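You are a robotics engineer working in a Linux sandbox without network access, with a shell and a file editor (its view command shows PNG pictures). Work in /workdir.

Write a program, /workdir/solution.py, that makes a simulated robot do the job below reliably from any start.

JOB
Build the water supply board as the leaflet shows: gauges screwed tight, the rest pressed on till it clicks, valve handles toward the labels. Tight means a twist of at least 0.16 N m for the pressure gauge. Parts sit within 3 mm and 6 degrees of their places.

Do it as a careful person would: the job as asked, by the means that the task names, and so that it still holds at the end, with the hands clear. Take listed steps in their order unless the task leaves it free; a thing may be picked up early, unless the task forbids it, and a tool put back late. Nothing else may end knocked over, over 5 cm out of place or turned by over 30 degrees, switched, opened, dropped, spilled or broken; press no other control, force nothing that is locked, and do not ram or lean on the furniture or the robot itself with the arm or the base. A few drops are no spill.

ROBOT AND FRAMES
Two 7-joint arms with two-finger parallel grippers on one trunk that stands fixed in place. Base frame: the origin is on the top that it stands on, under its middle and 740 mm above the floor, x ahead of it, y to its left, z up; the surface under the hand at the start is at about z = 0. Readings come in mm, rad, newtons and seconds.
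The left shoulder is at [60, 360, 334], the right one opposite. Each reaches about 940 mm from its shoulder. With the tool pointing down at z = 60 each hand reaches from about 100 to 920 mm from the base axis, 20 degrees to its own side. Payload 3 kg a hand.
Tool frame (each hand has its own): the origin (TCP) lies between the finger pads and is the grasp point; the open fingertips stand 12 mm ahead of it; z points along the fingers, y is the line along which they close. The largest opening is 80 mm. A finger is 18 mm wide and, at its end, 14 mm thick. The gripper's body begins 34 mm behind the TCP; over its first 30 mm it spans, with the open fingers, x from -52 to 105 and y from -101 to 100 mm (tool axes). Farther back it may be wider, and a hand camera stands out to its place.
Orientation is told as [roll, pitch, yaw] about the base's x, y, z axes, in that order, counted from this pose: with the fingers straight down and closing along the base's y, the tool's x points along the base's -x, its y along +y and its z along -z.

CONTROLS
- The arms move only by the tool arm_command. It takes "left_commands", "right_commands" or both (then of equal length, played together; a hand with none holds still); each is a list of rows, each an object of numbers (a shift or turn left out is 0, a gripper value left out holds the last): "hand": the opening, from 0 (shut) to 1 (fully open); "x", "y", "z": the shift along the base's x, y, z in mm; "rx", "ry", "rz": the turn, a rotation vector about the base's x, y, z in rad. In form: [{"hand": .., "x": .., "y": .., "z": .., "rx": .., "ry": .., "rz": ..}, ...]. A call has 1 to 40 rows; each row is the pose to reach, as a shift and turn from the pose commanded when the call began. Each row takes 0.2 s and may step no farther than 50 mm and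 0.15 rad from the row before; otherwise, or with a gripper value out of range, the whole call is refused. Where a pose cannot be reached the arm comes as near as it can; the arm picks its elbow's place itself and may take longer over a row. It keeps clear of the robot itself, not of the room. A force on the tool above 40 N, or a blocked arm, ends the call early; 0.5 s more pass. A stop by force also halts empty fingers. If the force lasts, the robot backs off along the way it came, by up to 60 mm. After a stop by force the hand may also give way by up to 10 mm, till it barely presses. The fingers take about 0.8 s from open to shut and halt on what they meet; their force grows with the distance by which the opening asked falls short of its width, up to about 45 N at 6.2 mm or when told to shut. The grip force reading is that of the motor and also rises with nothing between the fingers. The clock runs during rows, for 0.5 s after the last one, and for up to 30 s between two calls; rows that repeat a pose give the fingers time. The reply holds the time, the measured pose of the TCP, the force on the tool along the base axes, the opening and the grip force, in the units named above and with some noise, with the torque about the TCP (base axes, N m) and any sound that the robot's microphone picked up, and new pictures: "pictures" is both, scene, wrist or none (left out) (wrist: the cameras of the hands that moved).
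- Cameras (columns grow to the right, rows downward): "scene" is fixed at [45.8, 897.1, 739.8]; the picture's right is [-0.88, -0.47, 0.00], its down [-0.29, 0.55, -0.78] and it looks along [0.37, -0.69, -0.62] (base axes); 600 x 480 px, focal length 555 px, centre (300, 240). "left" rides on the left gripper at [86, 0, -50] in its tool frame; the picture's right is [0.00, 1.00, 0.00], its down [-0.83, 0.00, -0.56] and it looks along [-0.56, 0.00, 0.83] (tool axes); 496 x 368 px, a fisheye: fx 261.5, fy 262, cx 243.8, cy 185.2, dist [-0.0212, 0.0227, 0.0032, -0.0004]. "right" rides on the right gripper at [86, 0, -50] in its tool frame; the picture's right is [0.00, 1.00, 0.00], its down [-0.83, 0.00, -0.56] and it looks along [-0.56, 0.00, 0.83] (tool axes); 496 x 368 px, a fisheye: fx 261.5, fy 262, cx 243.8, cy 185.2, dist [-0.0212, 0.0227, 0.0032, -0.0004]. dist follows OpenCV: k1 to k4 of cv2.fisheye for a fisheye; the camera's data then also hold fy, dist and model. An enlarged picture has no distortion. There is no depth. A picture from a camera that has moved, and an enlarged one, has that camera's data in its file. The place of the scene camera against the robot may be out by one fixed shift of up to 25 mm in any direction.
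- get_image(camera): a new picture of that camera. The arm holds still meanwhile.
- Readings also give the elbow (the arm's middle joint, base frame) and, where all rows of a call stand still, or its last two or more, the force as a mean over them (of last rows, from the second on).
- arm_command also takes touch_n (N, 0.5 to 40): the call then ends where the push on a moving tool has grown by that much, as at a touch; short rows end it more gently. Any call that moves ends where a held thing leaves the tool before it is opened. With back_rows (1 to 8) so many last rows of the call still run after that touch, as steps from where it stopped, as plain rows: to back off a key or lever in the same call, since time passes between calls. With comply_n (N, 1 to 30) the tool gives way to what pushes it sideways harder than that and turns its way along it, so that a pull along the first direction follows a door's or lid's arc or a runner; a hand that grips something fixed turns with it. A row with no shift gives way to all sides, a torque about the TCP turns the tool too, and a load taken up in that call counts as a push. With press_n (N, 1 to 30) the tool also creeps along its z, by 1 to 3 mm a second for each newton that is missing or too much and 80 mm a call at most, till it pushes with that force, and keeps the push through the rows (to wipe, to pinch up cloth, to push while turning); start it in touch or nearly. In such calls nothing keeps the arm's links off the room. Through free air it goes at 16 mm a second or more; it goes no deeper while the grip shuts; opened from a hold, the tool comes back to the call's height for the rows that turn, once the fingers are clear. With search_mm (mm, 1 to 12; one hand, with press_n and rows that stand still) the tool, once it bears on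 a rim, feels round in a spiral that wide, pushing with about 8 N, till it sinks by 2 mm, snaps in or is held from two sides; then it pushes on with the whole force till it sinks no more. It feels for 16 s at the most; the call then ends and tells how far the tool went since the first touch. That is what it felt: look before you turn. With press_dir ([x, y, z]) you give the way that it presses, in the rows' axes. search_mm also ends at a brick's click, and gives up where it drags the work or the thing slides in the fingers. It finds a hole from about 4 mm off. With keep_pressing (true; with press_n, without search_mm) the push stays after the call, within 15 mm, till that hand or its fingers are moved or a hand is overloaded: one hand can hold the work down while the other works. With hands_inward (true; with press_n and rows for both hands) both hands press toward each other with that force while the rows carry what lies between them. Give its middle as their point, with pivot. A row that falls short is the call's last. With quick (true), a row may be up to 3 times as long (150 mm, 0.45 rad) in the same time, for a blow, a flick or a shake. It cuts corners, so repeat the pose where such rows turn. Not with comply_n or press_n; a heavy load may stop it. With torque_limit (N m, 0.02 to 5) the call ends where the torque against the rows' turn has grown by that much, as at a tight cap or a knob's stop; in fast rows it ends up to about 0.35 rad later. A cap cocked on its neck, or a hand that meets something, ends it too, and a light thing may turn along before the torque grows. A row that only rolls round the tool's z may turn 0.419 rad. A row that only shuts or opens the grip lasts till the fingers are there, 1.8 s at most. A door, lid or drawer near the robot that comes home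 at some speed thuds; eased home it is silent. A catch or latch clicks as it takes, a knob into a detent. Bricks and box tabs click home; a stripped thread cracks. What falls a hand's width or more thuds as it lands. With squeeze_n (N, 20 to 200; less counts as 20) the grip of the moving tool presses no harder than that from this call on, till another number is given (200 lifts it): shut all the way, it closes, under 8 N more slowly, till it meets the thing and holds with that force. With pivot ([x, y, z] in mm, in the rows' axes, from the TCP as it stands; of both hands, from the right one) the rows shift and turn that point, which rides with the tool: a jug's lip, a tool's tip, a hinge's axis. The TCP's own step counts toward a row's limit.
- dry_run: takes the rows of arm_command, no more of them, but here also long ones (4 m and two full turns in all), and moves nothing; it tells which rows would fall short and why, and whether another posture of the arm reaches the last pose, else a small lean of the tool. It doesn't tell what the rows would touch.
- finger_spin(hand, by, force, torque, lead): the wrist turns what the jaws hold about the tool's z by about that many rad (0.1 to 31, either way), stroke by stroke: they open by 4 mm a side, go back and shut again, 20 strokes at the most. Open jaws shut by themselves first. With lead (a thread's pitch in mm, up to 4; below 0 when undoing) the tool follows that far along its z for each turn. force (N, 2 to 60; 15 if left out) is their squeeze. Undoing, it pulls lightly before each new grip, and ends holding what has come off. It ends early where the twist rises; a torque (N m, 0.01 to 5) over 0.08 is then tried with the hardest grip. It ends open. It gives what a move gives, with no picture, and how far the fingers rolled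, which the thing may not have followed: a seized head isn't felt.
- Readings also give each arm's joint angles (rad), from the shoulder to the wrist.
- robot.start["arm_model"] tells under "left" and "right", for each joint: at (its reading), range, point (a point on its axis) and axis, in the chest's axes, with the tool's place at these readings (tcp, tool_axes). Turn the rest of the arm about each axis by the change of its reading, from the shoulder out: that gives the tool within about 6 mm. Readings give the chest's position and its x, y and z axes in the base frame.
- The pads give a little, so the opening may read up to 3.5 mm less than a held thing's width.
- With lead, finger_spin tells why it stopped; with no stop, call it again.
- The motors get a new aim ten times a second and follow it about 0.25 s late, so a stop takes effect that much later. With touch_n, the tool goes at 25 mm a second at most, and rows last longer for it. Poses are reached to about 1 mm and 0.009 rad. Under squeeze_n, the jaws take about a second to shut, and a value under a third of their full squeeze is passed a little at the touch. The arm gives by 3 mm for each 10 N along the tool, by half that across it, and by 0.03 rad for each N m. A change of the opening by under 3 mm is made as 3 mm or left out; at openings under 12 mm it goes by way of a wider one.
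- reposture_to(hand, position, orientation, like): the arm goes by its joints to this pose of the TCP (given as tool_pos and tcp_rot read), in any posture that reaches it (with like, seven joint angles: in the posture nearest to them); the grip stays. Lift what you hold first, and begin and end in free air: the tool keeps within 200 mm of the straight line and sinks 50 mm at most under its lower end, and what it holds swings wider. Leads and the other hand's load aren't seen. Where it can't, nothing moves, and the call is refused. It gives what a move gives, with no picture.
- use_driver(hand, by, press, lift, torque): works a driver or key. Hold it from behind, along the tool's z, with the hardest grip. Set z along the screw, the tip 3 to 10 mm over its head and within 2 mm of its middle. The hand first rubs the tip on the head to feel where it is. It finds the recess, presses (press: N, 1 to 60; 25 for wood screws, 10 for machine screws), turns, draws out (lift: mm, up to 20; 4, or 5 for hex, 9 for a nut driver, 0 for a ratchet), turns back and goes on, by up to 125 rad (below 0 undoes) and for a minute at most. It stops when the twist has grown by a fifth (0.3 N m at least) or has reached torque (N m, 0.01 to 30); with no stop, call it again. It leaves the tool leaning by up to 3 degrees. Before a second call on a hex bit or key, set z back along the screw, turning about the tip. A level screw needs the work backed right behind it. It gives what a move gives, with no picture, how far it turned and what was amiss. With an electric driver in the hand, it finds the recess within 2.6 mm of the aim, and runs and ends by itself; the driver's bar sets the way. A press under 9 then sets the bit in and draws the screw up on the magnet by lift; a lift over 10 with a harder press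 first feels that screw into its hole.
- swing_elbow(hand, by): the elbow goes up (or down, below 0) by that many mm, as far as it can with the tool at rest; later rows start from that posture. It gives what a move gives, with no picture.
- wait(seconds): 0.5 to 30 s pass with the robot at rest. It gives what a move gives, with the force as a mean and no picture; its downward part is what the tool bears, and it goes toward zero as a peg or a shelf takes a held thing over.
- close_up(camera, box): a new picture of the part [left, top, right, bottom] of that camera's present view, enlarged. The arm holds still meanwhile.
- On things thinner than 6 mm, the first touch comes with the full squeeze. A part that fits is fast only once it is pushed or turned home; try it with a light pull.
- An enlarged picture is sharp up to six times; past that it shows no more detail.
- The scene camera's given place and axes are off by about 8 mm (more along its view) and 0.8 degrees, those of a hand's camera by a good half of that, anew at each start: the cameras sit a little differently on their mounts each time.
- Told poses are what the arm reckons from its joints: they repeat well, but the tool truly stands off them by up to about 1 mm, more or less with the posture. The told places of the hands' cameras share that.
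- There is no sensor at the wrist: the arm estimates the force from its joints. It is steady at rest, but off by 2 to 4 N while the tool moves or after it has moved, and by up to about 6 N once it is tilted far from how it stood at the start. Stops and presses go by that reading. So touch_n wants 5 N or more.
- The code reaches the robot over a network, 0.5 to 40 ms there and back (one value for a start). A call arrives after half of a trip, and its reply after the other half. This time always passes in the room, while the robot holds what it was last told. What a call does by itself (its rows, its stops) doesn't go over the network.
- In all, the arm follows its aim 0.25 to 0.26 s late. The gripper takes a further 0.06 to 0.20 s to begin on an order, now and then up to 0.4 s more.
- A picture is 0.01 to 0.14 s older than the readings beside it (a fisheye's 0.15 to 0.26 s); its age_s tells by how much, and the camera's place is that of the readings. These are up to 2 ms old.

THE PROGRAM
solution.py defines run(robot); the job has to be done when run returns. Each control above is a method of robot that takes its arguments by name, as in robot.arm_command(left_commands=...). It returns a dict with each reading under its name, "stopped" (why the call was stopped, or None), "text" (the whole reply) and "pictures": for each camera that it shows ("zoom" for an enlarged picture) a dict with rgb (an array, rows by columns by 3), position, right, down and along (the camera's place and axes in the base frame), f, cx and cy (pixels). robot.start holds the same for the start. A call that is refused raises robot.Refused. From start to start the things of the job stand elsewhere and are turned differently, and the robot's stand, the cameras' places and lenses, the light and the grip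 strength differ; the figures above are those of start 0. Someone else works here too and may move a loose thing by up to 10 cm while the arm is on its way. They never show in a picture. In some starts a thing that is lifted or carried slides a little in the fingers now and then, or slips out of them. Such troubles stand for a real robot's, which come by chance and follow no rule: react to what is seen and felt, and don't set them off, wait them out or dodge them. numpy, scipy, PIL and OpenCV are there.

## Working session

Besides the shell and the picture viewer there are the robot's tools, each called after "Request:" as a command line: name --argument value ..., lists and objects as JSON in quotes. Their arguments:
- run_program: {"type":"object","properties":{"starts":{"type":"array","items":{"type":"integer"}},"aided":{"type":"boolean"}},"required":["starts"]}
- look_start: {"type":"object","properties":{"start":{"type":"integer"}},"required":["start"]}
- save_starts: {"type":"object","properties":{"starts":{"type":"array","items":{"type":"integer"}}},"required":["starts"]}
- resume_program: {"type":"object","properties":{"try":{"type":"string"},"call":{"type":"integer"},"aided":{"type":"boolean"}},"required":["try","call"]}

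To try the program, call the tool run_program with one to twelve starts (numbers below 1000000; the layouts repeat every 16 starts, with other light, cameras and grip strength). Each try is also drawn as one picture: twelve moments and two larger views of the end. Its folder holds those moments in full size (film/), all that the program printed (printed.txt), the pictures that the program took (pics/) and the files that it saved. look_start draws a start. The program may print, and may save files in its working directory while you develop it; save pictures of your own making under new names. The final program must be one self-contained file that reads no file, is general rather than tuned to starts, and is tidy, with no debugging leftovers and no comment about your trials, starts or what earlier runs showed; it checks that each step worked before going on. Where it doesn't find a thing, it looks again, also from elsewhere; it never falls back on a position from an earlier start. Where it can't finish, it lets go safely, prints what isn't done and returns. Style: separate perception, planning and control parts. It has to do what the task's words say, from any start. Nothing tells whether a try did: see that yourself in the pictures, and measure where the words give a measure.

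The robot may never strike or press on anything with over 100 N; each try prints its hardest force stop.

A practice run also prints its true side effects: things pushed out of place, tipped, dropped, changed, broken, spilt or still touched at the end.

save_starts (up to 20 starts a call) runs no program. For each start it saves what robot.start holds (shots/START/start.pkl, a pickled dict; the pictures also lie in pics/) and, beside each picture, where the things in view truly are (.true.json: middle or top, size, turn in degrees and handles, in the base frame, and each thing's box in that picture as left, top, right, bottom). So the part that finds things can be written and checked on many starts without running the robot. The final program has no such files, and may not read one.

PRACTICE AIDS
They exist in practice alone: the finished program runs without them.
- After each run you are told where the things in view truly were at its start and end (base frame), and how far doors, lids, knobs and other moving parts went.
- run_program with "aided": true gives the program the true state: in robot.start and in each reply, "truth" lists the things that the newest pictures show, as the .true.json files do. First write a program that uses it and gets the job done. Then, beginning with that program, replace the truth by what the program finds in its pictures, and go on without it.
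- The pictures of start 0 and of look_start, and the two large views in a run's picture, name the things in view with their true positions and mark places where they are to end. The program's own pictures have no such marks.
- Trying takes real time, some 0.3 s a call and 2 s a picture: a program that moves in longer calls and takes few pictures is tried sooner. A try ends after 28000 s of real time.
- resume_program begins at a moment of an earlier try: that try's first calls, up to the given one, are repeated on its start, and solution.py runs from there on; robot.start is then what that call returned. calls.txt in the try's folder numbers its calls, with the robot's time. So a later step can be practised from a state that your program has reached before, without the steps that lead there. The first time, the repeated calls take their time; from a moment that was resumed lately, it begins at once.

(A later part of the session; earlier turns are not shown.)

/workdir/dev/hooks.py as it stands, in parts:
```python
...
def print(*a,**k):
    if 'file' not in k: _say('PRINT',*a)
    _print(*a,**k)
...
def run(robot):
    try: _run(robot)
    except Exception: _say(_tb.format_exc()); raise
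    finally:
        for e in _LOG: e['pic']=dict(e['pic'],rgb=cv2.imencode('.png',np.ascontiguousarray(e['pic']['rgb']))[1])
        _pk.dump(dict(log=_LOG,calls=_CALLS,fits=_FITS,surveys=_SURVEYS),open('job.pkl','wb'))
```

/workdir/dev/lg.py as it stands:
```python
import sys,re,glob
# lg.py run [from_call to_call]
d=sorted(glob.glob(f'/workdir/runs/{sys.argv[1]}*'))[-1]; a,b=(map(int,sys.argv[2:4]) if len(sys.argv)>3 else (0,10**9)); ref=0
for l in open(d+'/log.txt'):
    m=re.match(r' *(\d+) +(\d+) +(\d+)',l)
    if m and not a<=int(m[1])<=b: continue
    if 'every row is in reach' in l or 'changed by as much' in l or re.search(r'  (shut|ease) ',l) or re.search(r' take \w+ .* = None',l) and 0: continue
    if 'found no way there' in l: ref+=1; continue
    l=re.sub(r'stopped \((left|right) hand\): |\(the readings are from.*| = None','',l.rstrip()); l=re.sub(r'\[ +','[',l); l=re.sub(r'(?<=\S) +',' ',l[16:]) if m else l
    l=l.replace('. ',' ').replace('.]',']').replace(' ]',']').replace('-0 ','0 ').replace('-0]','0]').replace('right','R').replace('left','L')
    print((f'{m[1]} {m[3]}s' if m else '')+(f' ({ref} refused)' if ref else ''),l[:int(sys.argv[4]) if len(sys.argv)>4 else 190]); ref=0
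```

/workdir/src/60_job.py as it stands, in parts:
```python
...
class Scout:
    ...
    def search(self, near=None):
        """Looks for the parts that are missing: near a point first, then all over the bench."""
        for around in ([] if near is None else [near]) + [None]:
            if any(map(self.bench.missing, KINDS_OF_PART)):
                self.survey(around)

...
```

```bash
cd /workdir; python dev/lg.py 029_start1 0 2000 170
```

```text
2 2s   get_bearings
29 30s    swing L its line L [0.5 0 -0.4 2.1 0 1 -0.6] [1 0.2 0.1 2.4 0 0.6 -1.2] [0.5 -0.3 -1.3 1.9 0 1.4 0]
50 53s   [329.7 -104.6 -0.2] -0.01
50 53s   survey None
197 323s   <red header [358, -378, 32] t0> <blue header [305, -447, 32] t0> <blue valve [472, -101, 21] t77> <gauge [177, 29, 24] t90> <gauge [476, 48, 22] t0> <blue valve [19, 19
197 323s   clear_board
197 327s    examine <blue valve [472, -101, 21] t77> R
205 359s    = <blue valve [472, -101, 20] t79> err[1.1 0.2 -0.2] tilt 79/80 c0.75
205 362s    make_room <blue valve [472, -101, 20] t79>
205 362s     pick_up
212 373s      recheck R <blue valve [472, -101, 20] t79> err[0 0.2 -0.2] tilt 79/80 #0 s0.77 d[-1.1 0.1 0] r[0 0 1]
214 375s       feel R [458.3 -113.2 29.1]t13 = 0.42 at [458.6 -113.4 29.3] F[-0.3 -1.6 1.8] w36.5
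215 376s      take R <blue valve [471, -101, 20] t79> side w24+12 at[0 -7 56] m8.1 at [458.6 -113.4 29.3] F[-0.2 -0.9 1.7] w23.1
216 378s     put_down R
217 379s      check_grip R = ( True) side w24+12 at[-0.5 -6.7 53.4] m8.1 err[-2.1 -0.4 1.3] tilt 79/80 #1 s0.72 d[-2.5 -0.4 0.6] r[-2.3 -0.6 0.5]
223 392s      feel R [577.9 -539.1 10.3]t17 = 9.49 at [579.5 -541 19.5] F[-0.2 -1.5 1.7] w23.1
226 396s   fit red header
226 396s    fetch red header
226 397s     examine <red header [358, -378, 32] t0> R
237 413s     = <red header [359, -379, 32] t0> err[0.1 0.4 0] tilt 0/0 c0.57
237 413s     pick_up
243 420s      recheck R <red header [359, -379, 32] t0> err[-0.2 0.5 0] tilt 0/0 #2 s0.68 d[-0.3 0 0] r[0 0 0.1]
245 422s       feel R [370.8 -379.7 49]t0 = 0.35 at [371.1 -379.7 49] F[-0.9 -0.9 1.9] w27.7
246 423s      take R <red header [359, -379, 32] t0> UP w16+12 at[0 -12 49] m21.8 at [370.8 -379.7 48.9] F[-2 -1.2 2.4] w15.8
258 441s    set_on R red header
259 442s      check_grip R = ( True) UP w16+12 at[-1.4 -11.5 47.8] m21.8 err[0.5 0.6 1.7] tilt 0/0 #3 s0.72 d[1.4 -0.5 1.2] r[0 0 -0.4]
259 442s     sight_seat R red header = [385.8 -104 29.8]t0 off[0.1 0.6 0] #4 s0.89 d[0.1 0.6 0] r[0 0 0]
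262 446s     feel R [384.5 -115.5 75.6]t0 = 4.79 at [385 -115.7 80.4] F[0.3 -2.3 -4.2] w15.8
263 448s     [arm_command] heard: snap
263 448s    press R 22 2 at [385.3 -116.2 78.9] F[-1.7 -7.5 15.2] w15.8
268 452s    inspect R red header = ([386.3 -103.9 29.8]t0 [386.2 -104 29.8]t0) err[0.3 1.1 -0.2] tilt 0/0 #6 s0.69 d[0 -0.1 0] r[0 0 0.1]
269 453s   fit blue header
269 453s    fetch blue header
269 454s     examine <blue header [305, -447, 32] t0> R
276 467s     = <blue header [306, -448, 32] t0> err[0.1 -0.7 0] tilt 0/0 c0.43
276 467s     pick_up
283 477s      recheck R <blue header [306, -448, 32] t0> err[0 0.5 0.1] tilt 0/0 #7 s0.62 d[-0.1 1.1 0] r[0 0 -0.3]
285 479s       feel R [318 -446 49.1]t0 = 0.69 at [317.9 -445.5 48.6] F[0.6 -1.7 2.1] w28.3
286 480s      take R <blue header [306, -447, 32] t0> UP w16+12 at[0 -12 49] m19.8 at [317.8 -445.3 48.5] F[-1.7 -0.9 3.3] w15.8
293 489s    set_on R blue header
294 490s      check_grip R = ( True) UP w16+12 at[0.9 -12.2 48.5] m19.8 err[-1.1 0.5 0.5] tilt 0/0 #8 s0.69 d[-0.9 0.1 0.5] r[0 0 0.1]
294 490s     sight_seat R blue header = [273.8 -104.8 29.8]t0 off[0.1 -0.2 0] #9 s0.99 d[0.1 -0.2 0] r[0 0 0.1]
297 494s     feel R [274.7 -116.9 76.3]t0 = 5.27 at [274.1 -116.4 81.5] F[-0.6 -0.3 -4] w15.8
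298 494s     [arm_command] stopped: stopped in row 2 (R hand): the force on the tool passed its limit at 45 N 
298 494s    press R 22 2 at [275.1 -116.7 77.7] F[-0.6 -0.5 -4.5] w15.8
301 497s    inspect R blue header = ([273.3 -105.2 29.8]t0 [273.5 -105.1 31.1]t0) err[-0.7 -0.2 -1.2] tilt 0/0 #11 s0.64 d[0.2 0.1 1.2] r[0 0 0]
301 497s    push_home R blue header [273.3 -105.2 29.8]t0
304 499s     feel R [273.3 -117.2 102.8]t0 = 4.26 at [273.3 -117.3 107.1] F[0 -4.2 -0.3] w0.0
305 499s     [arm_command] stopped: stopped in row 1 (R hand): the force on the tool passed its limit at 40 N 
305 499s    push_home R blue header [273.3 -105.2 29.8]t0 !! the R hand was held up
305 499s   PRINT Setback: the R hand was held up.
306 500s   fit blue header
306 500s    come_back blue header
317 509s    inspect L blue header = ([274.7 -104.5 29.8]t0 [274.9 -104.6 31.1]t0) err[0.7 0.5 -0.2] tilt 0/0 #13 s0.58 d[0.2 0 1.2] r[0 0 -0.1]
318 510s   clear_board
318 511s   fit end stop on stub 2 of the red header
318 511s    fetch end stop on stub 2 of the red header
318 511s     examine <end stop [346, 171, 21] t90> R
330 523s     = <end stop [346, 172, 21] t90> err[-1.3 0.8 -0.1] tilt 90/90 c0.85
330 523s     pick_up
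335 527s      recheck R <end stop [346, 172, 21] t90> err[-1.7 0.1 -0.1] tilt 90/90 #14 s0.76 d[-0.4 -0.7 0] r[0 0 0.1]
337 529s       feel R [353.8 176.9 27.7]t15 = 0.37 at [353.8 177 27.3] F[-0.7 -1.9 2.2] w35.7
338 530s      take R <end stop [345, 171, 21] t90> side w24+12 at[6.8 0 5.2] m8.9 at [353.7 177.1 27.3] F[-0.7 -1.6 2.4] w23.5
339 533s     hand_over R
350 546s      check_grip R L = ( True) side w24+12 at[5.8 0 6] m8.9 err[-1.2 0 0] tilt 77/78 #15 s0.64 d[0 -1 0.8] r[0 0 0]
352 550s       feel L [406.8 295.1 175.9]t77 = 0.15 at [406.7 295.1 175.9] F[1.9 -1.6 0.6] w35.7
353 551s      take L <end stop [407, 287, 174] t77> UP w24+12 at[0 0 24] m10.0 at [406.7 295.2 175.8] F[1.6 -1.3 0.6] w23.5
363 565s    set_on L end stop on stub 2 of the red header
364 565s      check_grip L = ( True) UP w24+12 at[-0.2 -2.5 25.7] m10.0 err[-1 -1 -0.8] tilt 0/0 #16 s0.98 d[-1.4 -2.1 -1.7] r[0 0 0]
364 566s     sight_seat L end stop on stub 2 of the red header = [385.6 -117 72.3]t0 off[-0.1 -0.4 0] #17 s0.64 d[-0.1 -0.4 0] r[0 0 0]
367 571s     feel L [387 -115 96.1]t0 = 2.18 at [387.2 -115.7 98.1] F[-0.4 -0.9 2.9] w23.5
368 574s    press L 22 2 at [387.1 -116.1 97.4] F[-3.6 4.8 22.8] w23.5
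373 578s    inspect L end stop on stub 2 of the red header = ([386.1 -116.9 72.3]t0 [386.2 -116.9 72.7]t0) err[0.1 0.1 -1.2] tilt 0/0 #19 s0.92 d[0.1 0 0.4] r[0 0 0]
373 578s    push_home L end stop on stub 2 of the red header [386.1 -116.9 72.3]t0
376 580s     feel L [386.1 -116.9 112.3]t0 = 4.48 at [385.8 -116.6 116.8] F[0.8 0.9 2.9] w0.0
377 583s      [arm_command] heard: snap
377 583s     press L 30 2 at [385.7 -117.1 115.6] F[-5.2 11.3 30.7] w0.0
383 587s    inspect L end stop on stub 2 of the red header = ([385.9 -116.7 72.3]t0 [386.1 -116.6 71.8]t0) err[-0.1 0.3 -0.2] tilt 0/0 #21 s0.87 d[0.1 0 -0.5] r[0 0 0]
384 588s   fit end stop on stub 4 of the red header
384 588s    fetch end stop on stub 4 of the red header
384 588s     examine <end stop [432, 227, 21] t90> R
386 590s      swing L its line L [0.2 0 0 2.2 -0.3 1.3 -0.4] [0.4 0 -0.2 2.2 -0.3 1.3 -0.4] [0.5 -0.3 -1.3 1.9 0 1.4 0]
398 603s     = <end stop [432, 231, 21] t90> err[0.2 1.8 -0.1] tilt 90/90 c0.95
398 603s     pick_up
408 612s      recheck R <end stop [432, 231, 21] t90> err[-0.3 0.4 -0.1] tilt 90/90 #22 s0.74 d[-0.6 -1.4 0] r[0 0 -0.3]
410 614s       feel R [421.4 228.8 27.7]t15 = 0.28 at [421.2 228.7 27.8] F[0.3 -0.7 0.9] w35.9
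411 615s      take R <end stop [432, 229, 21] t90> side w24+12 at[6.8 0 5.2] m9.3 at [421.2 228.6 27.9] F[0.3 -0.8 1.1] w22.9
412 617s     hand_over R
421 630s      check_grip R L = ( True) side w24+12 at[6.8 -0.2 5.6] m9.3 err[-0.3 0.2 -0.2] tilt 77/77 #23 s0.64 d[0 -0.4 -0.1] r[0 0 0]
423 634s       feel L [406.8 206.7 174.8]t77 = 0.75 at [407.1 206.2 175.3] F[2.7 0.2 0.9] w35.9
424 635s      take L <end stop [403, 199, 173] t77> UP w24+12 at[0 0 24] m10.0 at [407.1 206.3 175] F[2.2 -0.4 0.8] w23.3
433 649s    set_on L end stop on stub 4 of the red header
434 650s      check_grip L = ( True) UP w24+12 at[-0.3 -2.1 25.8] m10.0 err[-1 -0.8 -1.7] tilt 0/0 #24 s0.79 d[-1.9 -0.8 -1.8] r[0 0 0]
434 650s     sight_seat L end stop on stub 4 of the red header = [385.9 -236.8 72.3]t0 off[0.3 -0.2 0] #25 s0.63 d[0.3 -0.2 0] r[0 0 0]
436 652s      check_grip L = ( True) UP w24+12 at[-0.3 -2 25.7] m10.0 err[-0.7 -0.6 -0.9] tilt 0/0 #26 s0.79 d[0.1 0 0.1] r[0 0 0]
436 652s     sight_seat L end stop on stub 4 of the red header = [385.9 -236.8 72.3]t0 off[0.2 -0.2 0] #27 s0.65 d[0.2 -0.2 0] r[0 0 0]
439 658s     feel L [387.7 -236.1 96.1]t0 = 2.18 at [387.1 -236.5 98.1] F[-4.1 3.4 6.6] w23.3
440 662s     [arm_command] heard: snap
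440 662s    press L 22 2 at [387.1 -236.7 96.6] F[-6.5 11.9 21.8] w23.3
446 666s    inspect L end stop on stub 4 of the red header = ([386.2 -236.4 72.3]t0 [386.3 -236.7 72.2]t0) err[0.2 0.6 -0.2] tilt 0/0 #29 s0.89 d[0.1 -0.3 -0.2] r[0 0 0]
447 667s   fit end stop on stub 2 of the blue header
447 667s    fetch end stop on stub 2 of the blue header
447 668s     examine <end stop [442, 420, 12] t94> L
456 678s     = <end stop [441, 419, 12] t93> err[-0.6 -0.9 0.4] tilt 93/90 c0.73
456 678s     pick_up
465 684s      recheck L <end stop [441, 419, 12] t93> err[0.5 0.2 0.3] tilt 93/90 #30 s0.67 d[1 1.1 -0.1] r[0 0 1.1]
467 686s       feel L [444.8 429 16.2]t12 = 0.56 at [444.6 429.5 15.9] F[1.6 0.3 0.8] w36.3
468 687s      take L <end stop [442, 420, 12] t93> side w24+12 at[3.4 0 6.1] m10.1 at [444.6 429.5 15.9] F[1.5 0.2 0.9] w23.3
469 689s     hand_over L
480 704s      check_grip L R = ( True) side w24+12 at[3.5 -0.3 3.1] m10.1 err[-0.7 -0.2 0.2] tilt 52/49 #31 s0.62 d[-2.3 -1 1.7] r[0 0 0]
482 707s       feel R [405.3 206.1 176.5]t52 = 0.47 at [405.5 206.2 176.1] F[0.4 -1.9 0.3] w35.9
483 708s      take R <end stop [411, 209, 171] t52> UP w24+12 at[0 0 24] m10.0 at [405.5 206.2 176.2] F[0.6 -1.7 1.4] w23.7
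495 728s    set_on R end stop on stub 2 of the blue header
496 729s      check_grip R = ( True) UP w24+12 at[0.3 -1.7 24.9] m10.0 err[0.7 0.6 -1.1] tilt 0/2 #32 s0.80 d[1.4 1.1 -0.9] r[0 0 0]
496 729s     sight_seat R end stop on stub 2 of the blue header = [273.1 -116.8 72.3]t0 off[-0.6 -0.2 0] #33 s0.77 d[-0.6 -0.2 0] r[0 0 0]
499 735s     feel R [271.7 -117.9 95.2]t0 = 3.30 at [272.3 -117.2 98.4] F[0.8 -0.6 0.9] w23.7
500 737s    press R 22 2 at [273.2 -116.6 96.6] F[-3.6 -4.8 20] w23.5
504 740s    inspect R end stop on stub 2 of the blue header = ([274 -115.6 72.3]t0 [274.1 -116 73.6]t0) err[0 1.4 -1.2] tilt 0/0 #35 s0.80 d[0.1 -0.4 1.2] r[0 0 0]
504 740s    push_home R end stop on stub 2 of the blue header [274 -115.6 72.3]t0
507 743s     feel R [274 -115.6 112.3]t0 = 4.16 at [274.9 -115.7 116.4] F[0.4 -0.9 1] w0.0
508 743s      [arm_command] stopped: stopped in row 3 (R hand): the force on the tool passed its limit at 40 N 
508 743s     press R 30 2 at [274.6 -115.3 115.8] F[0.8 -1 0.8] w1.7
509 744s     [arm_command] stopped: stopped in row 1 (R hand): the force on the tool passed its limit at 40 N 
509 744s    push_home R end stop on stub 2 of the blue header [274 -115.6 72.3]t0 !! the R hand was held up
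509 744s   PRINT Setback: the R hand was held up.
510 745s   fit end stop on stub 2 of the blue header
510 745s    come_back end stop on stub 2 of the blue header
518 753s    inspect L end stop on stub 2 of the blue header = ([274.3 -117.2 72.3]t0 [274.2 -117.2 71.9]t0) err[0.3 -0.2 -0.2] tilt 0/0 #37 s0.76 d[-0.1 0 -0.5] r[0 0 0]
519 754s   fit gauge on the red header
519 754s    fetch gauge on the red header
519 754s     examine <gauge [476, 48, 22] t0> L
526 764s     = <gauge [476, 48, 22] t0> err[-0.2 0.3 0.1] tilt 0/0 c0.59
526 764s     pick_up
534 772s      recheck L <gauge [476, 48, 22] t0> err[-0.4 0.2 0.4] tilt 0/0 #38 s0.61 d[-0.2 -0.1 0.3] r[0 0 -0.8]
536 775s       feel L [475.6 48.2 35.3]t0 = 0.22 at [475.8 48.3 35.3] F[1.7 0.3 1.2] w59.6
537 776s      take L <gauge [476, 48, 22] t0> UP w48+12 at[0 0 35] m21.8 at [475.9 48.4 35.3] F[0.7 0.4 2.6] w47.0
541 782s    set_on L gauge on the red header
542 783s      check_grip L = ( True) UP w48+12 at[0.1 0.1 34.9] m21.8 err[-0.1 0.1 0.3] tilt 0/1 #39 s0.64 d[0.1 -0.1 0.1] r[0 0 0]
542 783s     sight_seat L gauge on the red header = [385.3 13.3 66.8]t0 off[-0.4 -0.1 0] #40 s0.40 d[-0.4 -0.1 0] r[0 0 0]
545 786s     feel L [389.5 16 101.7]t0 = 9.76 at [389.3 15.8 111.5] F[-0.2 -1.5 2.3] w47.0
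548 789s     feel L [385.2 13.4 101.7]t0 = 4.89 at [385.7 13.5 106.6] F[1.1 0.1 2.2] w47.0
549 792s    press L 8 2 at [385.7 13.5 106.6] F[2.3 1.3 6.8] w47.0
554 795s    inspect L gauge on the red header = ([385.1 13.5 66.8]t0 [385.2 13.9 71.5]t0) err[-0.9 0.5 -4.1] tilt 0/0 #42 s0.74 d[0.1 0.3 4.7] r[0 0 0]
554 795s    screw_in L gauge on the red header [385.2 13.9 71.5]t0
556 798s      feel L [385.2 13.9 106.5]t0 = 0.07 at [385.3 13.9 106.5] F[0.7 0.9 0.6] w60.1
557 799s     take L <gauge [385, 14, 94] t0> UP w48+12 at[0 0 35] m21.8 at [385.5 14 106.4] F[1.1 0.4 0.5] w47.0
558 801s     press L 8 1.60 at [385.5 14 106.4] F[-0.6 2.1 6.4] w47.0
559 862s      [finger_spin] stopped: the twist at the wrist rose to the torque asked for stops so far: 4, the hardest at 45 N | fingers rolled: 18.692 | strokes: 8 | stopped: the 
559 862s     screw L 30 0.30 = (18.69 True) at [386 13 101.9] F[-0.5 0 1.4] w71.4
562 864s    inspect L gauge on the red header = ([386.5 12.7 66.8]t0 [386.9 12.9 67.1]t0) err[0.5 -0.3 -0.1] tilt 0/0 #44 s0.88 d[0.4 0.2 0.2] r[0 0 0]
563 865s   fit gauge on the blue header
563 865s    fetch gauge on the blue header
563 869s     examine <gauge [177, 29, 24] t90> L
573 885s     = <gauge [178, 29, 24] t90> err[-1.1 0.4 -0.2] tilt 90/91 c0.47
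573 885s     pick_up
573 888s     make_room <gauge [178, 29, 24] t90>
573 888s      pick_up
578 895s       recheck L <gauge [178, 29, 24] t90> err[-1.3 0.2 -0.4] tilt 90/91 #45 s0.57 d[-0.2 -0.2 -0.2] r[0 0 0.3]
580 897s        feel L [172.7 28.7 27.1]t0 = 0.30 at [172.8 28.8 27.4] F[1 -0.9 1.7] w60.1
581 899s       take L <gauge [178, 29, 24] t90> side w48+12 at[3.5 0 27] m11.3 at [172.7 28.8 27.5] F[1.1 -0.9 1.9] w46.6
582 901s      put_down L
583 902s       check_grip L = ( True) side w48+12 at[4.2 -0.1 28] m11.3 err[-0.7 0.1 -0.3] tilt 90/91 #46 s0.80 d[1 0.2 -0.7] r[0 0 0]
589 916s       feel L [629.5 364 19.8]t0 = 7.52 at [630.1 363.7 27.3] F[-0.3 -1.8 3.2] w46.6
591 918s     examine <gauge [635, 361, 23] t90> L
599 926s     = <gauge [635, 361, 24] t90> err[-0.1 -0.3 -0.2] tilt 90/91 c0.72
599 926s     pick_up
608 935s      recheck L <gauge [635, 361, 24] t90> err[-0.3 -0.8 -0.5] tilt 90/91 #47 s0.61 d[-0.2 -0.5 -0.3] r[0 0 -0.4]
610 938s       feel L [635.4 359.8 26.6]t30 = 0.28 at [635.4 359.6 26.4] F[2 -1.2 1.5] w59.6
611 939s      take L <gauge [635, 360, 24] t90> side w48+12 at[3 0 21.2] m9.4 at [635.9 359.7 26.5] F[1.5 -0.9 4] w46.8
612 941s     hand_over L
624 960s      check_grip L R = ( True) side w48+12 at[3.5 -0.8 19.7] m9.4 err[-1.2 -0.2 0.6] tilt 60/60 #48 s0.66 d[-1.7 -0.1 0.3] r[0 0 0]
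626 964s       feel R [405.1 207.3 175.2]t60 = 0.57 at [404.6 207.4 175.3] F[-0.6 -3.9 0.9] w60.1
627 966s      take R <gauge [415, 213, 169] t60> UP w48+12 at[0 0 35] m10.0 at [404.5 207.5 175.5] F[-0.5 -4 0.1] w46.6
638 983s    set_on R gauge on the blue header
639 984s      check_grip R = ( True) UP w48+12 at[0.4 -0.2 36.7] m10.0 err[-1.1 0.5 0.1] tilt 0/1 #49 s0.61 d[-0.4 0 -1.7] r[0 0 0]
639 984s     sight_seat R gauge on the blue header = [272.7 12.2 66.8]t0 off[-1 -1.2 0] #50 s0.82 d[-1 -1.2 0] r[0 0 0]
642 988s     feel R [268.8 9.7 103.5]t0 = 8.98 at [269.2 9.6 112.5] F[0.1 -0.8 0.9] w46.6
645 991s     feel R [273.2 12.2 103.5]t0 = 4.18 at [273.4 13.5 107.5] F[0.5 0.6 1.1] w46.6
646 995s    press R 8 2 at [273.4 13.5 107.5] F[-0.3 -1.2 6.5] w46.6
651 999s    inspect R gauge on the blue header = ([273.2 13.4 66.8]t0 [273.5 13.2 70.9]t0) err[-0.8 0.4 -4.1] tilt 0/0 #52 s0.90 d[0.3 -0.2 4.1] r[0 0 0]
651 999s    screw_in R gauge on the blue header [273.5 13.2 70.9]t0
653 1001s      feel R [273.5 13.2 105.9]t0 = 0.51 at [273.7 13.7 105.8] F[-0.2 -0.7 1.2] w59.6
654 1002s     take R <gauge [274, 13, 93] t0> UP w48+12 at[0 0 35] m10.0 at [273.4 13.5 105.7] F[-0.4 -0.3 1.1] w46.6
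655 1004s     press R 8 1.60 at [273.4 13.5 105.7] F[-1.5 -2.1 6.7] w46.6
656 1058s      [finger_spin] stops so far: 4, the hardest at 45 N | fingers rolled: 18.5 | strokes: 7
657 1075s      [finger_spin] stopped: the twist at the wrist rose to the torque asked for stops so far: 4, the hardest at 45 N | fingers rolled: 0.017 | strokes: 2 | stopped: the t
657 1075s     screw R 30 0.30 = (18.52 True) at [273.2 13.9 99.5] F[1 -1.1 -0.3] w71.0
660 1077s    inspect R gauge on the blue header = ([273.4 13.4 66.8]t0 [273.8 13.3 67.4]t0) err[-0.6 0.4 -0.1] tilt 0/0 #54 s0.89 d[0.4 -0.1 0.6] r[0 0 0]
661 1078s   clear_board
661 1078s   fit red valve on stub 1 of the red header
661 1078s    fetch red valve on stub 1 of the red header
661 1080s     examine <red valve [177, 133, 15] t94> R
668 1088s     = <red valve [176, 135, 15] t94> err[-0.5 0.6 0.1] tilt 94/94 c0.66
668 1088s     pick_up
679 1098s      recheck R <red valve [176, 135, 15] t94> err[-1 0.1 -0.1] tilt 94/94 #55 s0.75 d[-0.5 -0.6 -0.1] r[0 0 -0.9]
681 1101s       feel R [200.6 126.2 18.2]t11 = 0.29 at [200.6 125.9 18.3] F[-0.5 -2.6 1.2] w36.3
682 1102s      take R <red valve [175, 134, 15] t94> side w24+12 at[0.9 3.3 13.1] m10.7 at [200.7 125.9 18.3] F[0 -2.9 0.8] w23.9
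683 1104s     hand_over R
693 1117s      check_grip R L = ( True) side w24+12 at[1.2 3.1 12.9] m10.7 err[-0.3 0 0.4] tilt 53/53 #56 s0.87 d[0.3 -0.1 0.4] r[0 2.2 1.6]
695 1122s       feel L [407.4 296.4 175.1]t53 = 0.72 at [408 296.1 175.2] F[1.9 0.3 0.3] w35.7
696 1123s      take L <red valve [400, 280, 165] t53> UP w24+12 at[0 0 58] m9.7 at [408 296.2 175.2] F[1.8 0.4 0.4] w23.1
703 1132s    swing L its line L [0.3 0 0.3 2.4 0.3 0.9 0.9] [-0.1 -0.1 -0.1 2.7 1.1 1.1 -0.2] [0.1 0.1 0.8 2.2 -0.1 0.8 1.5]
707 1136s    set_on L red valve on stub 1 of the red header
708 1137s      check_grip L = ( True) UP w24+12 at[0.1 0.1 59.7] m9.7 err[0.7 0.1 -1.3] tilt 0/0 turn -91.0 #57 s0.85 d[0.1 0.1 -1.7] r[0 0 -0.2]
708 1137s     sight_seat L red valve on stub 1 of the red header = [385.5 -57.1 72.3]t0 off[-0.2 -0.5 0] #58 s0.64 d[-0.2 -0.5 0] r[0 0 0]
711 1142s     feel L [385.5 -57.2 130]t0 = 1.57 at [385.9 -57.1 131.5] F[0.7 -0.8 1.7] w23.1
712 1144s    press L 22 2 at [386.2 -57.4 131.2] F[-3.2 3.7 20.3] w23.1
717 1149s    inspect L red valve on stub 1 of the red header = ([385.4 -56.5 72.3]t0 [385.8 -57.3 72.1]t0) err[-0.4 0.5 -0.7] tilt 0/0 turn -90.0 #60 s0.79 d[0.4 -0.9 -0.2] r[0 0 0
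717 1149s    push_home L red valve on stub 1 of the red header [385.4 -56.5 72.3]t0
720 1151s     feel L [385.4 -56.5 159.3]t0 = 4.49 at [385.8 -56.8 163.8] F[0.1 0.2 1.2] w0.0
721 1153s      [arm_command] heard: snap
721 1153s     press L 30 2 at [386.1 -57.4 162.5] F[-2.9 6 28.7] w0.0
728 1158s    inspect L red valve on stub 1 of the red header = ([385.7 -56.8 72.3]t0 [385.7 -57 72]t0) err[-0.2 0.2 0.3] tilt 0/0 turn -90.0 #62 s0.84 d[0 -0.2 -0.4] r[0 0 0.3]
729 1159s   fit red valve on stub 3 of the red header
729 1159s    fetch red valve on stub 3 of the red header
729 1162s     examine <red valve [585, 220, 15] t94> L
737 1174s     = <red valve [584, 220, 15] t94> err[-0.3 -0.9 0.1] tilt 94/94 c0.71
737 1174s     pick_up
747 1187s      recheck R <red valve [584, 220, 15] t94> err[-0.6 0.8 -0.2] tilt 94/94 #63 s0.83 d[-0.3 1.7 -0.3] r[0 0 0.2]
749 1190s       feel R [567.3 226.3 32.3]t24 = 0.57 at [567.6 226.8 32.4] F[0.6 -1.2 1.5] w20.8
750 1191s      take R <red valve [583, 222, 15] t94> side w9+12 at[28.1 12.8 36] m6.5 at [567.6 226.6 31.5] F[0.8 -1.1 1.5] w12.0
751 1193s     hand_over R
763 1210s      check_grip R L = ( True) side w9+12 at[28.5 12.8 35.1] m6.5 err[-1.1 1.5 -1] tilt 45/45 #64 s0.70 d[0.2 0.8 0.3] r[0 0.6 -0.6]
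765 1215s       feel L [407.4 386.3 175]t45 = 0.84 at [407.7 385.8 174.4] F[1.2 -1 -0.2] w35.7
766 1217s      take L <red valve [401, 369, 165] t45> UP w24+12 at[0 0 58] m8.5 at [408 386.6 174.1] F[4.2 -0.3 -0.2] w23.1
770 1223s      swing L its line R [0.2 0 0 1.9 -0.1 0.8 -1.4] [0.5 0.2 0.3 1.8 -0.1 0.5 -2.1] [0.5 -0.3 -1.3 1.9 0 1.4 0]
779 1237s    set_on L red valve on stub 3 of the red header
780 1238s      check_grip L = ( True) UP w24+12 at[-3.8 -3.5 62.5] m8.5 err[-2.3 -2.5 -4.6] tilt 0/1 turn -87.0 #65 s0.88 d[-3.7 -3.8 -4.5] r[0 0 1.6]
780 1238s     sight_seat L red valve on stub 3 of the red header = [385.9 -177.1 72.3]t0 off[0.2 -0.5 0] #66 s0.54 d[0.2 -0.5 0] r[0 0 0]
782 1240s      check_grip L = ( True) UP w24+12 at[-3.8 -3.5 62.6] m8.5 err[-2.5 -2.2 -4.2] tilt 0/0 turn -88.0 #67 s0.87 d[0 0 -0.1] r[0 0 -0.1]
782 1240s     sight_seat L red valve on stub 3 of the red header = [386.1 -177.1 72.3]t0 off[0.4 -0.5 0] #68 s0.54 d[0.4 -0.5 0] r[0 0 0]
785 1244s     feel L [389.9 -173.6 132.9]t0 = 19.48 at [390.1 -174.1 152.4] F[0.9 0.3 0.9] w23.1
786 1250s      [arm_command] stopped: stopped in row 5 (L hand): it sank and bears again, or is held from two sides; the commanded pose is now the measured one L joints allow a tur
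786 1250s     press L 12 1 search_mm=5 at [387 -175.4 131.4] F[1.5 0.1 1.2] w23.1
787 1251s     feel L [387 -175.4 132.9]t0 = 0.16 at [386.9 -175.4 132.8] F[0.6 -1.3 -2.1] w23.1
788 1254s    press L 22 2 at [387.6 -176.2 131.1] F[-1.8 4.1 21.3] w23.1
794 1259s    inspect L red valve on stub 3 of the red header = ([386.2 -176.7 72.3]t0 [386.4 -177 72.4]t0) err[0.4 0.3 -0.7] tilt 0/0 turn -89.0 #70 s0.82 d[0.1 -0.3 0] r[0 0 0.2]
794 1259s    push_home L red valve on stub 3 of the red header [386.2 -176.7 72.3]t0
797 1262s     feel L [386.2 -176.7 159.3]t0 = 4.27 at [386.5 -176.7 163.6] F[-0.4 0.4 7.2] w0.0
798 1265s      [arm_command] heard: snap
798 1265s     press L 30 2 at [386.2 -177 162.4] F[-5.3 10.8 28.9] w0.0
806 1272s    inspect L red valve on stub 3 of the red header = ([385.7 -176 72.3]t0 [386 -176.5 71.8]t0) err[-0.1 1 0.3] tilt 0/0 turn -89.0 #72 s0.78 d[0.3 -0.5 -0.6] r[0 0 0.6]
807 1273s   fit blue valve on stub 1 of the blue header
807 1273s    fetch blue valve on stub 1 of the blue header
807 1274s     examine <blue valve [176, 283, 15] t94> R
819 1291s     = <blue valve [174, 284, 15] t94> err[-2.5 0.7 0.4] tilt 94/94 c0.67
819 1291s     pick_up
826 1298s      recheck R <blue valve [174, 284, 15] t94> err[-2 0 0.1] tilt 94/94 #73 s0.64 d[0.6 -0.8 -0.3] r[0 0 -0.3]
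828 1301s       feel R [187.6 273.2 33.3]t21 = 0.76 at [188.2 273.6 33.5] F[0.1 -0.9 1.4] w21.0
829 1302s      take R <blue valve [175, 283, 15] t94> side w9+12 at[28.1 12.8 36] m6.7 at [188.2 273.5 33.6] F[0.6 0 2.3] w12.0
830 1305s     hand_over R
842 1322s      check_grip R L = ( True) side w9+12 at[30 12.5 35] m6.7 err[0.7 1.7 -0.1] tilt 45/45 #74 s0.69 d[1.7 1.4 0.1] r[0 -0.1 0.1]
844 1328s       feel L [408.6 386.6 175.1]t45 = 0.86 at [409.5 386.7 175.1] F[0.4 -0.6 1.5] w35.9
845 1329s      take L <blue valve [403, 370, 165] t45> UP w24+12 at[0 0 58] m8.5 at [409.4 386.7 175] F[0.2 -0.9 1.5] w23.1
854 1342s    set_on L blue valve on stub 1 of the blue header
855 1344s      check_grip L = ( True) UP w24+12 at[-2.5 -2.5 61.1] m8.5 err[-1.5 -1.5 -2.9] tilt 0/0 turn -90.0 #75 s0.87 d[-2.6 -2.3 -3.1] r[0 0 -1.2]
855 1344s     sight_seat L blue valve on stub 1 of the blue header = [273.6 -56.9 72.3]t0 off[-0.1 -0.3 0] #76 s0.58 d[-0.1 -0.3 0] r[0 0 0]
857 1346s      check_grip L = ( True) UP w24+12 at[-2.8 -2.8 61.7] m8.5 err[-1.4 -2.1 -2.6] tilt 0/0 turn -89.0 #77 s0.87 d[-0.2 -0.3 -0.6] r[0 0 -0.1]
857 1346s     sight_seat L blue valve on stub 1 of the blue header = [273.6 -57.1 72.3]t0 off[-0.1 -0.5 0] #78 s0.58 d[-0.1 -0.5 0] r[0 0 0]
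860 1349s     feel L [276.3 -54.3 132]t0 = 20.69 at [276.9 -54.2 152.7] F[0.9 0.9 -1] w23.1
861 1354s      [arm_command] stopped: stopped in row 5 (L hand): it sank and bears again, or is held from two sides; the commanded pose is now the measured one heard: snap L joints
861 1354s     press L 12 1 search_mm=5 at [274.8 -56 130.7] F[0.4 -0.9 -0.3] w23.1
862 1355s     feel L [274.8 -56 132]t0 = 1.33 at [274.7 -56 130.7] F[1.2 -3.3 -6.7] w23.1
865 1358s    inspect L blue valve on stub 1 of the blue header = ([273.5 -55.6 72.3]t0 [274.1 -56.2 71.5]t0) err[-0.3 1.4 0.3] tilt 0/0 turn -89.0 #80 s0.72 d[0.6 -0.8 -0.8] r[0 0 
866 1359s   fit blue valve on stub 3 of the blue header
866 1359s    fetch blue valve on stub 3 of the blue header
866 1369s     examine <blue valve [591, -528, 16] t94> R
876 1387s     = <blue valve [594, -526, 16] t92> err[0.7 0.6 0.8] tilt 92/94 c0.64
876 1387s     pick_up
882 1393s      recheck R <blue valve [594, -526, 16] t92> err[-0.1 0.9 0.6] tilt 92/94 #81 s0.47 d[-0.9 -0.4 -0.2] r[0 0 -4.7]
884 1396s       feel R [618.7 -530 17.4]t4 = 0.26 at [618.9 -529.9 17.2] F[-0.8 -2.1 1.3] w36.3
885 1397s      take R <blue valve [593, -526, 16] t92> side w24+12 at[0.9 -3.4 14] m10.9 at [619.1 -529.8 17.2] F[-0.2 -1.7 1.1] w23.3
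886 1400s     hand_over R
898 1439s      check_grip R L = ( True) side w24+12 at[-0.6 -2.8 13.2] m10.9 err[-0.7 0.5 0.8] tilt 45/47 #82 s0.63 d[1.3 0 1.2] r[-0.1 0.8 0.7]
900 1445s       feel L [407.7 296.2 176]t45 = 0.68 at [407.9 295.6 175.9] F[-1.3 0.7 -0.1] w35.9
901 1447s      take L <blue valve [415, 282, 164] t45> UP w24+12 at[0 0 58] m9.7 at [408.1 295.7 175.8] F[0.8 0.9 -0.2] w23.1
906 1456s      swing L its line R [0 0 0.2 2.1 0 1.1 -0.5] [0.3 0.1 0.5 2.3 0 1 -0.7] [0.5 -0.3 -1.3 1.9 0 1.4 0]
913 1469s    set_on L blue valve on stub 3 of the blue header
914 1470s      check_grip L = ( True) UP w24+12 at[1.2 -0.9 60.8] m9.7 err[0.6 -0.2 -2.7] tilt 0/2 turn -89.0 #83 s0.73 d[1.2 -0.8 -2.8] r[0 0 -1.1]
914 1470s     sight_seat L blue valve on stub 3 of the blue header = [273.2 -177.2 72.3]t0 off[-0.5 -0.6 0] #84 s0.46 d[-0.5 -0.6 0] r[0 0 0]
916 1472s      check_grip L = ( True) UP w24+12 at[1.2 -1 60.8] m9.7 err[0.2 -0.2 -2.3] tilt 0/2 turn -88.0 #85 s0.72 d[0 -0.1 0.1] r[0 0 0.1]
916 1472s     sight_seat L blue valve on stub 3 of the blue header = [273.4 -177.1 72.3]t0 off[-0.3 -0.5 0] #86 s0.48 d[-0.3 -0.5 0] r[0 0 0]
919 1478s     feel L [272.1 -176.1 131.1]t0 = 0.93 at [272.1 -176.4 132] F[-0.3 -0.1 2.3] w23.1
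920 1481s     [arm_command] heard: snap
920 1481s    press L 22 2 at [272.9 -176.4 130.4] F[-3.6 7.7 20.2] w23.1
926 1486s    inspect L blue valve on stub 3 of the blue header = ([273.8 -176.6 72.3]t0 [273.7 -176.6 71.9]t0) err[0 0.4 0.3] tilt 0/0 turn -88.0 #88 s0.63 d[-0.1 -0.1 -0.4] r[0 0 
927 1487s   fit blue valve on stub 4 of the blue header
927 1487s    fetch blue valve on stub 4 of the blue header
927 1494s     examine <blue valve [19, 191, 15] t94> L
939 1511s     = <blue valve [18, 191, 15] t94> err[-2.2 0.8 0.1] tilt 94/94 c0.74
939 1511s     pick_up
939 1517s     make_room <blue valve [18, 191, 15] t94>
939 1517s      pick_up
948 1532s       recheck R <blue valve [18, 191, 15] t94> err[-1.1 -0.1 -0.1] tilt 94/94 #89 s0.75 d[1.2 -0.8 -0.2] r[0 0 -1.2]
950 1535s        feel R [43.5 179.1 17.2]t34 = 0.47 at [43.5 179.4 16.9] F[-0.9 -1 2.5] w36.3
951 1536s       take R <blue valve [19, 190, 15] t94> side w24+12 at[1.6 -5.9 64.5] m5.6 at [43.5 179.4 17] F[-0.6 -0.8 2.6] w22.5
952 1538s      put_down R
953 1539s       check_grip R = ( True) side w24+12 at[2.3 -8 64.6] m5.6 err[-1.6 0.2 -2.2] tilt 94/94 #90 s0.78 d[-0.3 0 -2] r[-2.3 2 0.3]
953 1544s       travel failed R [0.9 0.7 0.5 1.9 -2.5 -0.4 -1.8] [0.6 0.5 0.5 2 0.3 1 0.7]
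954 1557s (4 refused)       travel failed R [0.3 0.1 0.1 2.1 -1.8 -0.4 -2.1] [1 0.3 0.3 2.4 0.9 0.7 0.8]
955 1561s (4 refused)       travel failed R [0.5 0.1 0.3 2.4 -1.3 -0.4 -1.9] [0.8 0.6 0.4 1.8 0.3 1.1 0.7]
955 1563s (4 refused)       travel failed R [0.5 0.1 0.3 2.4 -1.3 -0.4 -1.9] [0.8 0.4 0.5 2.2 0.7 0.7 0.9]
960 1571s       feel R [562.7 227.7 11.5]t34 = 6.21 at [562.8 228.4 17.7] F[0.2 -2.7 -1] w22.5
962 1574s     examine <blue valve [590, 229, 13] t94> R
971 1585s     = <blue valve [591, 229, 15] t94> err[0.7 0.8 0.1] tilt 94/94 c0.79
971 1585s     pick_up
978 1593s      recheck R <blue valve [591, 229, 15] t94> err[-0.7 0.2 -0.3] tilt 94/94 #91 s0.77 d[-1.4 -0.6 -0.3] r[0 0 0.2]
980 1595s       feel R [594.4 241.8 35.9]t8 = 0.52 at [594.6 242.2 35.7] F[0.5 -0.8 2.8] w20.6
981 1596s      take R <blue valve [589, 228, 15] t94> side w9+12 at[26.9 -16.9 36] m3.9 at [594.7 241.1 35.3] F[1.4 -1.6 1.6] w11.8
982 1598s     hand_over R
992 1611s      check_grip R L = ( True) side w9+12 at[25.3 -17.5 34.7] m3.9 err[-1.2 1.7 -0.5] tilt 45/45 #92 s0.71 d[1.7 1.1 0.5] r[0 -0.4 0.4]
994 1615s       feel L [407.8 386.8 175.2]t45 = 0.70 at [408.5 387 175.1] F[1.5 -0.9 -0.1] w35.9
995 1617s      take L <blue valve [416, 373, 163] t45> UP w24+12 at[0 0 58] m8.3 at [408.2 386.8 175.1] F[1.8 -1 0.1] w23.1
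1004 1629s    set_on L blue valve on stub 4 of the blue header
1005 1630s      check_grip L = ( True) UP w24+12 at[-3.8 2.1 62.5] m8.3 err[-2.3 1.2 -3.7] tilt 0/0 turn -93.0 #93 s0.86 d[-3.7 2.5 -4.5] r[0 0 -2]
1005 1630s     sight_seat L blue valve on stub 4 of the blue header = [274.2 -236.2 72.3]t0 off[0.5 0.4 0] #94 s0.56 d[0.5 0.4 0] r[0 0 0]
1007 1632s      check_grip L = ( True) UP w24+12 at[-3.9 2.1 62.7] m8.3 err[-1.8 1.7 -3.3] tilt 0/0 turn -91.0 #95 s0.87 d[-0.1 0.1 -0.2] r[0 0 -0.6]
1007 1632s     sight_seat L blue valve on stub 4 of the blue header = [274 -236.2 72.3]t0 off[0.4 0.4 0] #96 s0.56 d[0.4 0.4 0] r[0 0 0]
1010 1636s     feel L [278 -238.3 133]t0 = 19.70 at [278.1 -238.7 152.7] F[0.7 -2.2 -0.4] w23.1
1011 1646s      [arm_command] stopped: stopped in row 5 (L hand): it sank and bears again, or is held from two sides; the commanded pose is now the measured one L joints allow a tur
1011 1646s     press L 12 1 search_mm=5 at [275.8 -236.3 132.8] F[-1.2 -1.1 1.3] w23.1
1012 1647s     feel L [275.8 -236.3 133]t1 = 0.23 at [275.7 -236.3 132.8] F[-0.6 -1 0.5] w23.1
1013 1650s     [arm_command] heard: snap
1013 1650s    press L 22 2 at [275.5 -237.7 131.1] F[-2.2 3.5 20.3] w23.1
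1019 1655s    inspect L blue valve on stub 4 of the blue header = ([273.9 -236.3 72.3]t0 [273.8 -236.3 71]t0) err[0.1 0.7 0.3] tilt 0/0 turn -91.0 #98 s0.78 d[-0.2 -0.1 -1.4] r[0 0 
1023 1660s   PRINT The water supply board is built.
```

```bash
cd /workdir; cat > dev/odd.py <<'E'
import sys,re,subprocess
# odd.py run... : only the unusual lines of a log
for r in sys.argv[1:]:
    L=subprocess.run(['python','/workdir/dev/lg.py',r,'0','100000','200'],capture_output=True,text=True).stdout.split('\n')
    print('==',r,L[-2][:70])
    for l in L:
        if re.search(r'!!|PRINT Set|PRINT Gave|Not done|passed its limit|travel failed|refused|search_mm|make_room|Error|File|straighten|shove|survey \[|False\)|None\)|thud|crack|fall short|blocked',l): print('  ',l[:170])
E
python dev/odd.py 029_start3 029_start5
```

```text
== 029_start3 924 1419s   PRINT The water supply board is built.
   225 387s      [arm_command] stopped: stopped in row 4 (R hand): the force on the tool passed its limit at 40 N 
   259 430s      [arm_command] stopped: stopped in row 13 (R hand): the force on the tool passed its limit at 40 N 
   260 431s     [arm_command] stopped: stopped in row 2 (R hand): the force on the tool passed its limit at 41 N 
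   267 435s      [arm_command] stopped: stopped in row 2 (R hand): the force on the tool passed its limit at 40 N 
   268 436s     [arm_command] stopped: stopped in row 1 (R hand): the force on the tool passed its limit at 40 N 
   268 436s    push_home R blue header [274.4 -105.1 30.1]t0 !! the R hand was held up
   268 436s   PRINT Setback: the R hand was held up.
   413 623s      recheck R <end stop [259, 287, 12] t91> !! the end stop has moved
   413 623s   PRINT Setback: the end stop has moved.
   619 989s    travel failed L [0.4 0 0.4 2.3 0 0.9 -1.9] [0 0.1 0.9 2.2 -0.1 0.8 -1.9]
   619 989s   fit red valve on stub 1 of the red header !! the L arm could not bring the red valve on stub 1 of the red header to its place
   619 989s   PRINT Setback: the L arm could not bring the red valve on stub 1 of the red header to its place.
== 029_start5 1140 1790s   PRINT The water supply board is built.
   255 430s     pick_up !! the blue header slipped out of the L hand
   255 430s   PRINT Setback: the blue header slipped out of the L hand.
   256 431s   survey [388.7 -357.9 100.2]
   421 630s      [reposture_to] stopped: the held thing L the tool; the commanded pose is now the measured one heard: thud
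   421 630s     hand_over L !! the end stop slipped out of the L hand
   421 630s   PRINT Setback: the end stop slipped out of the L hand.
   421 630s   survey [486.3 -112.2 197.3]
   535 769s    set_on R end stop on stub 4 of the red header !! the end stop on stub 4 of the red header would not go on
   535 769s   PRINT Setback: the end stop on stub 4 of the red header would not go on.
   602 859s     make_room <end stop [652, 359, 12] t90>
   759 1168s     make_room <gauge [151, 527, 22] t0>
   941 1527s     press R 12 1 search_mm=5 at [386.6 22.4 131.6] F[-1.9 -0.5 2] w23.1
```

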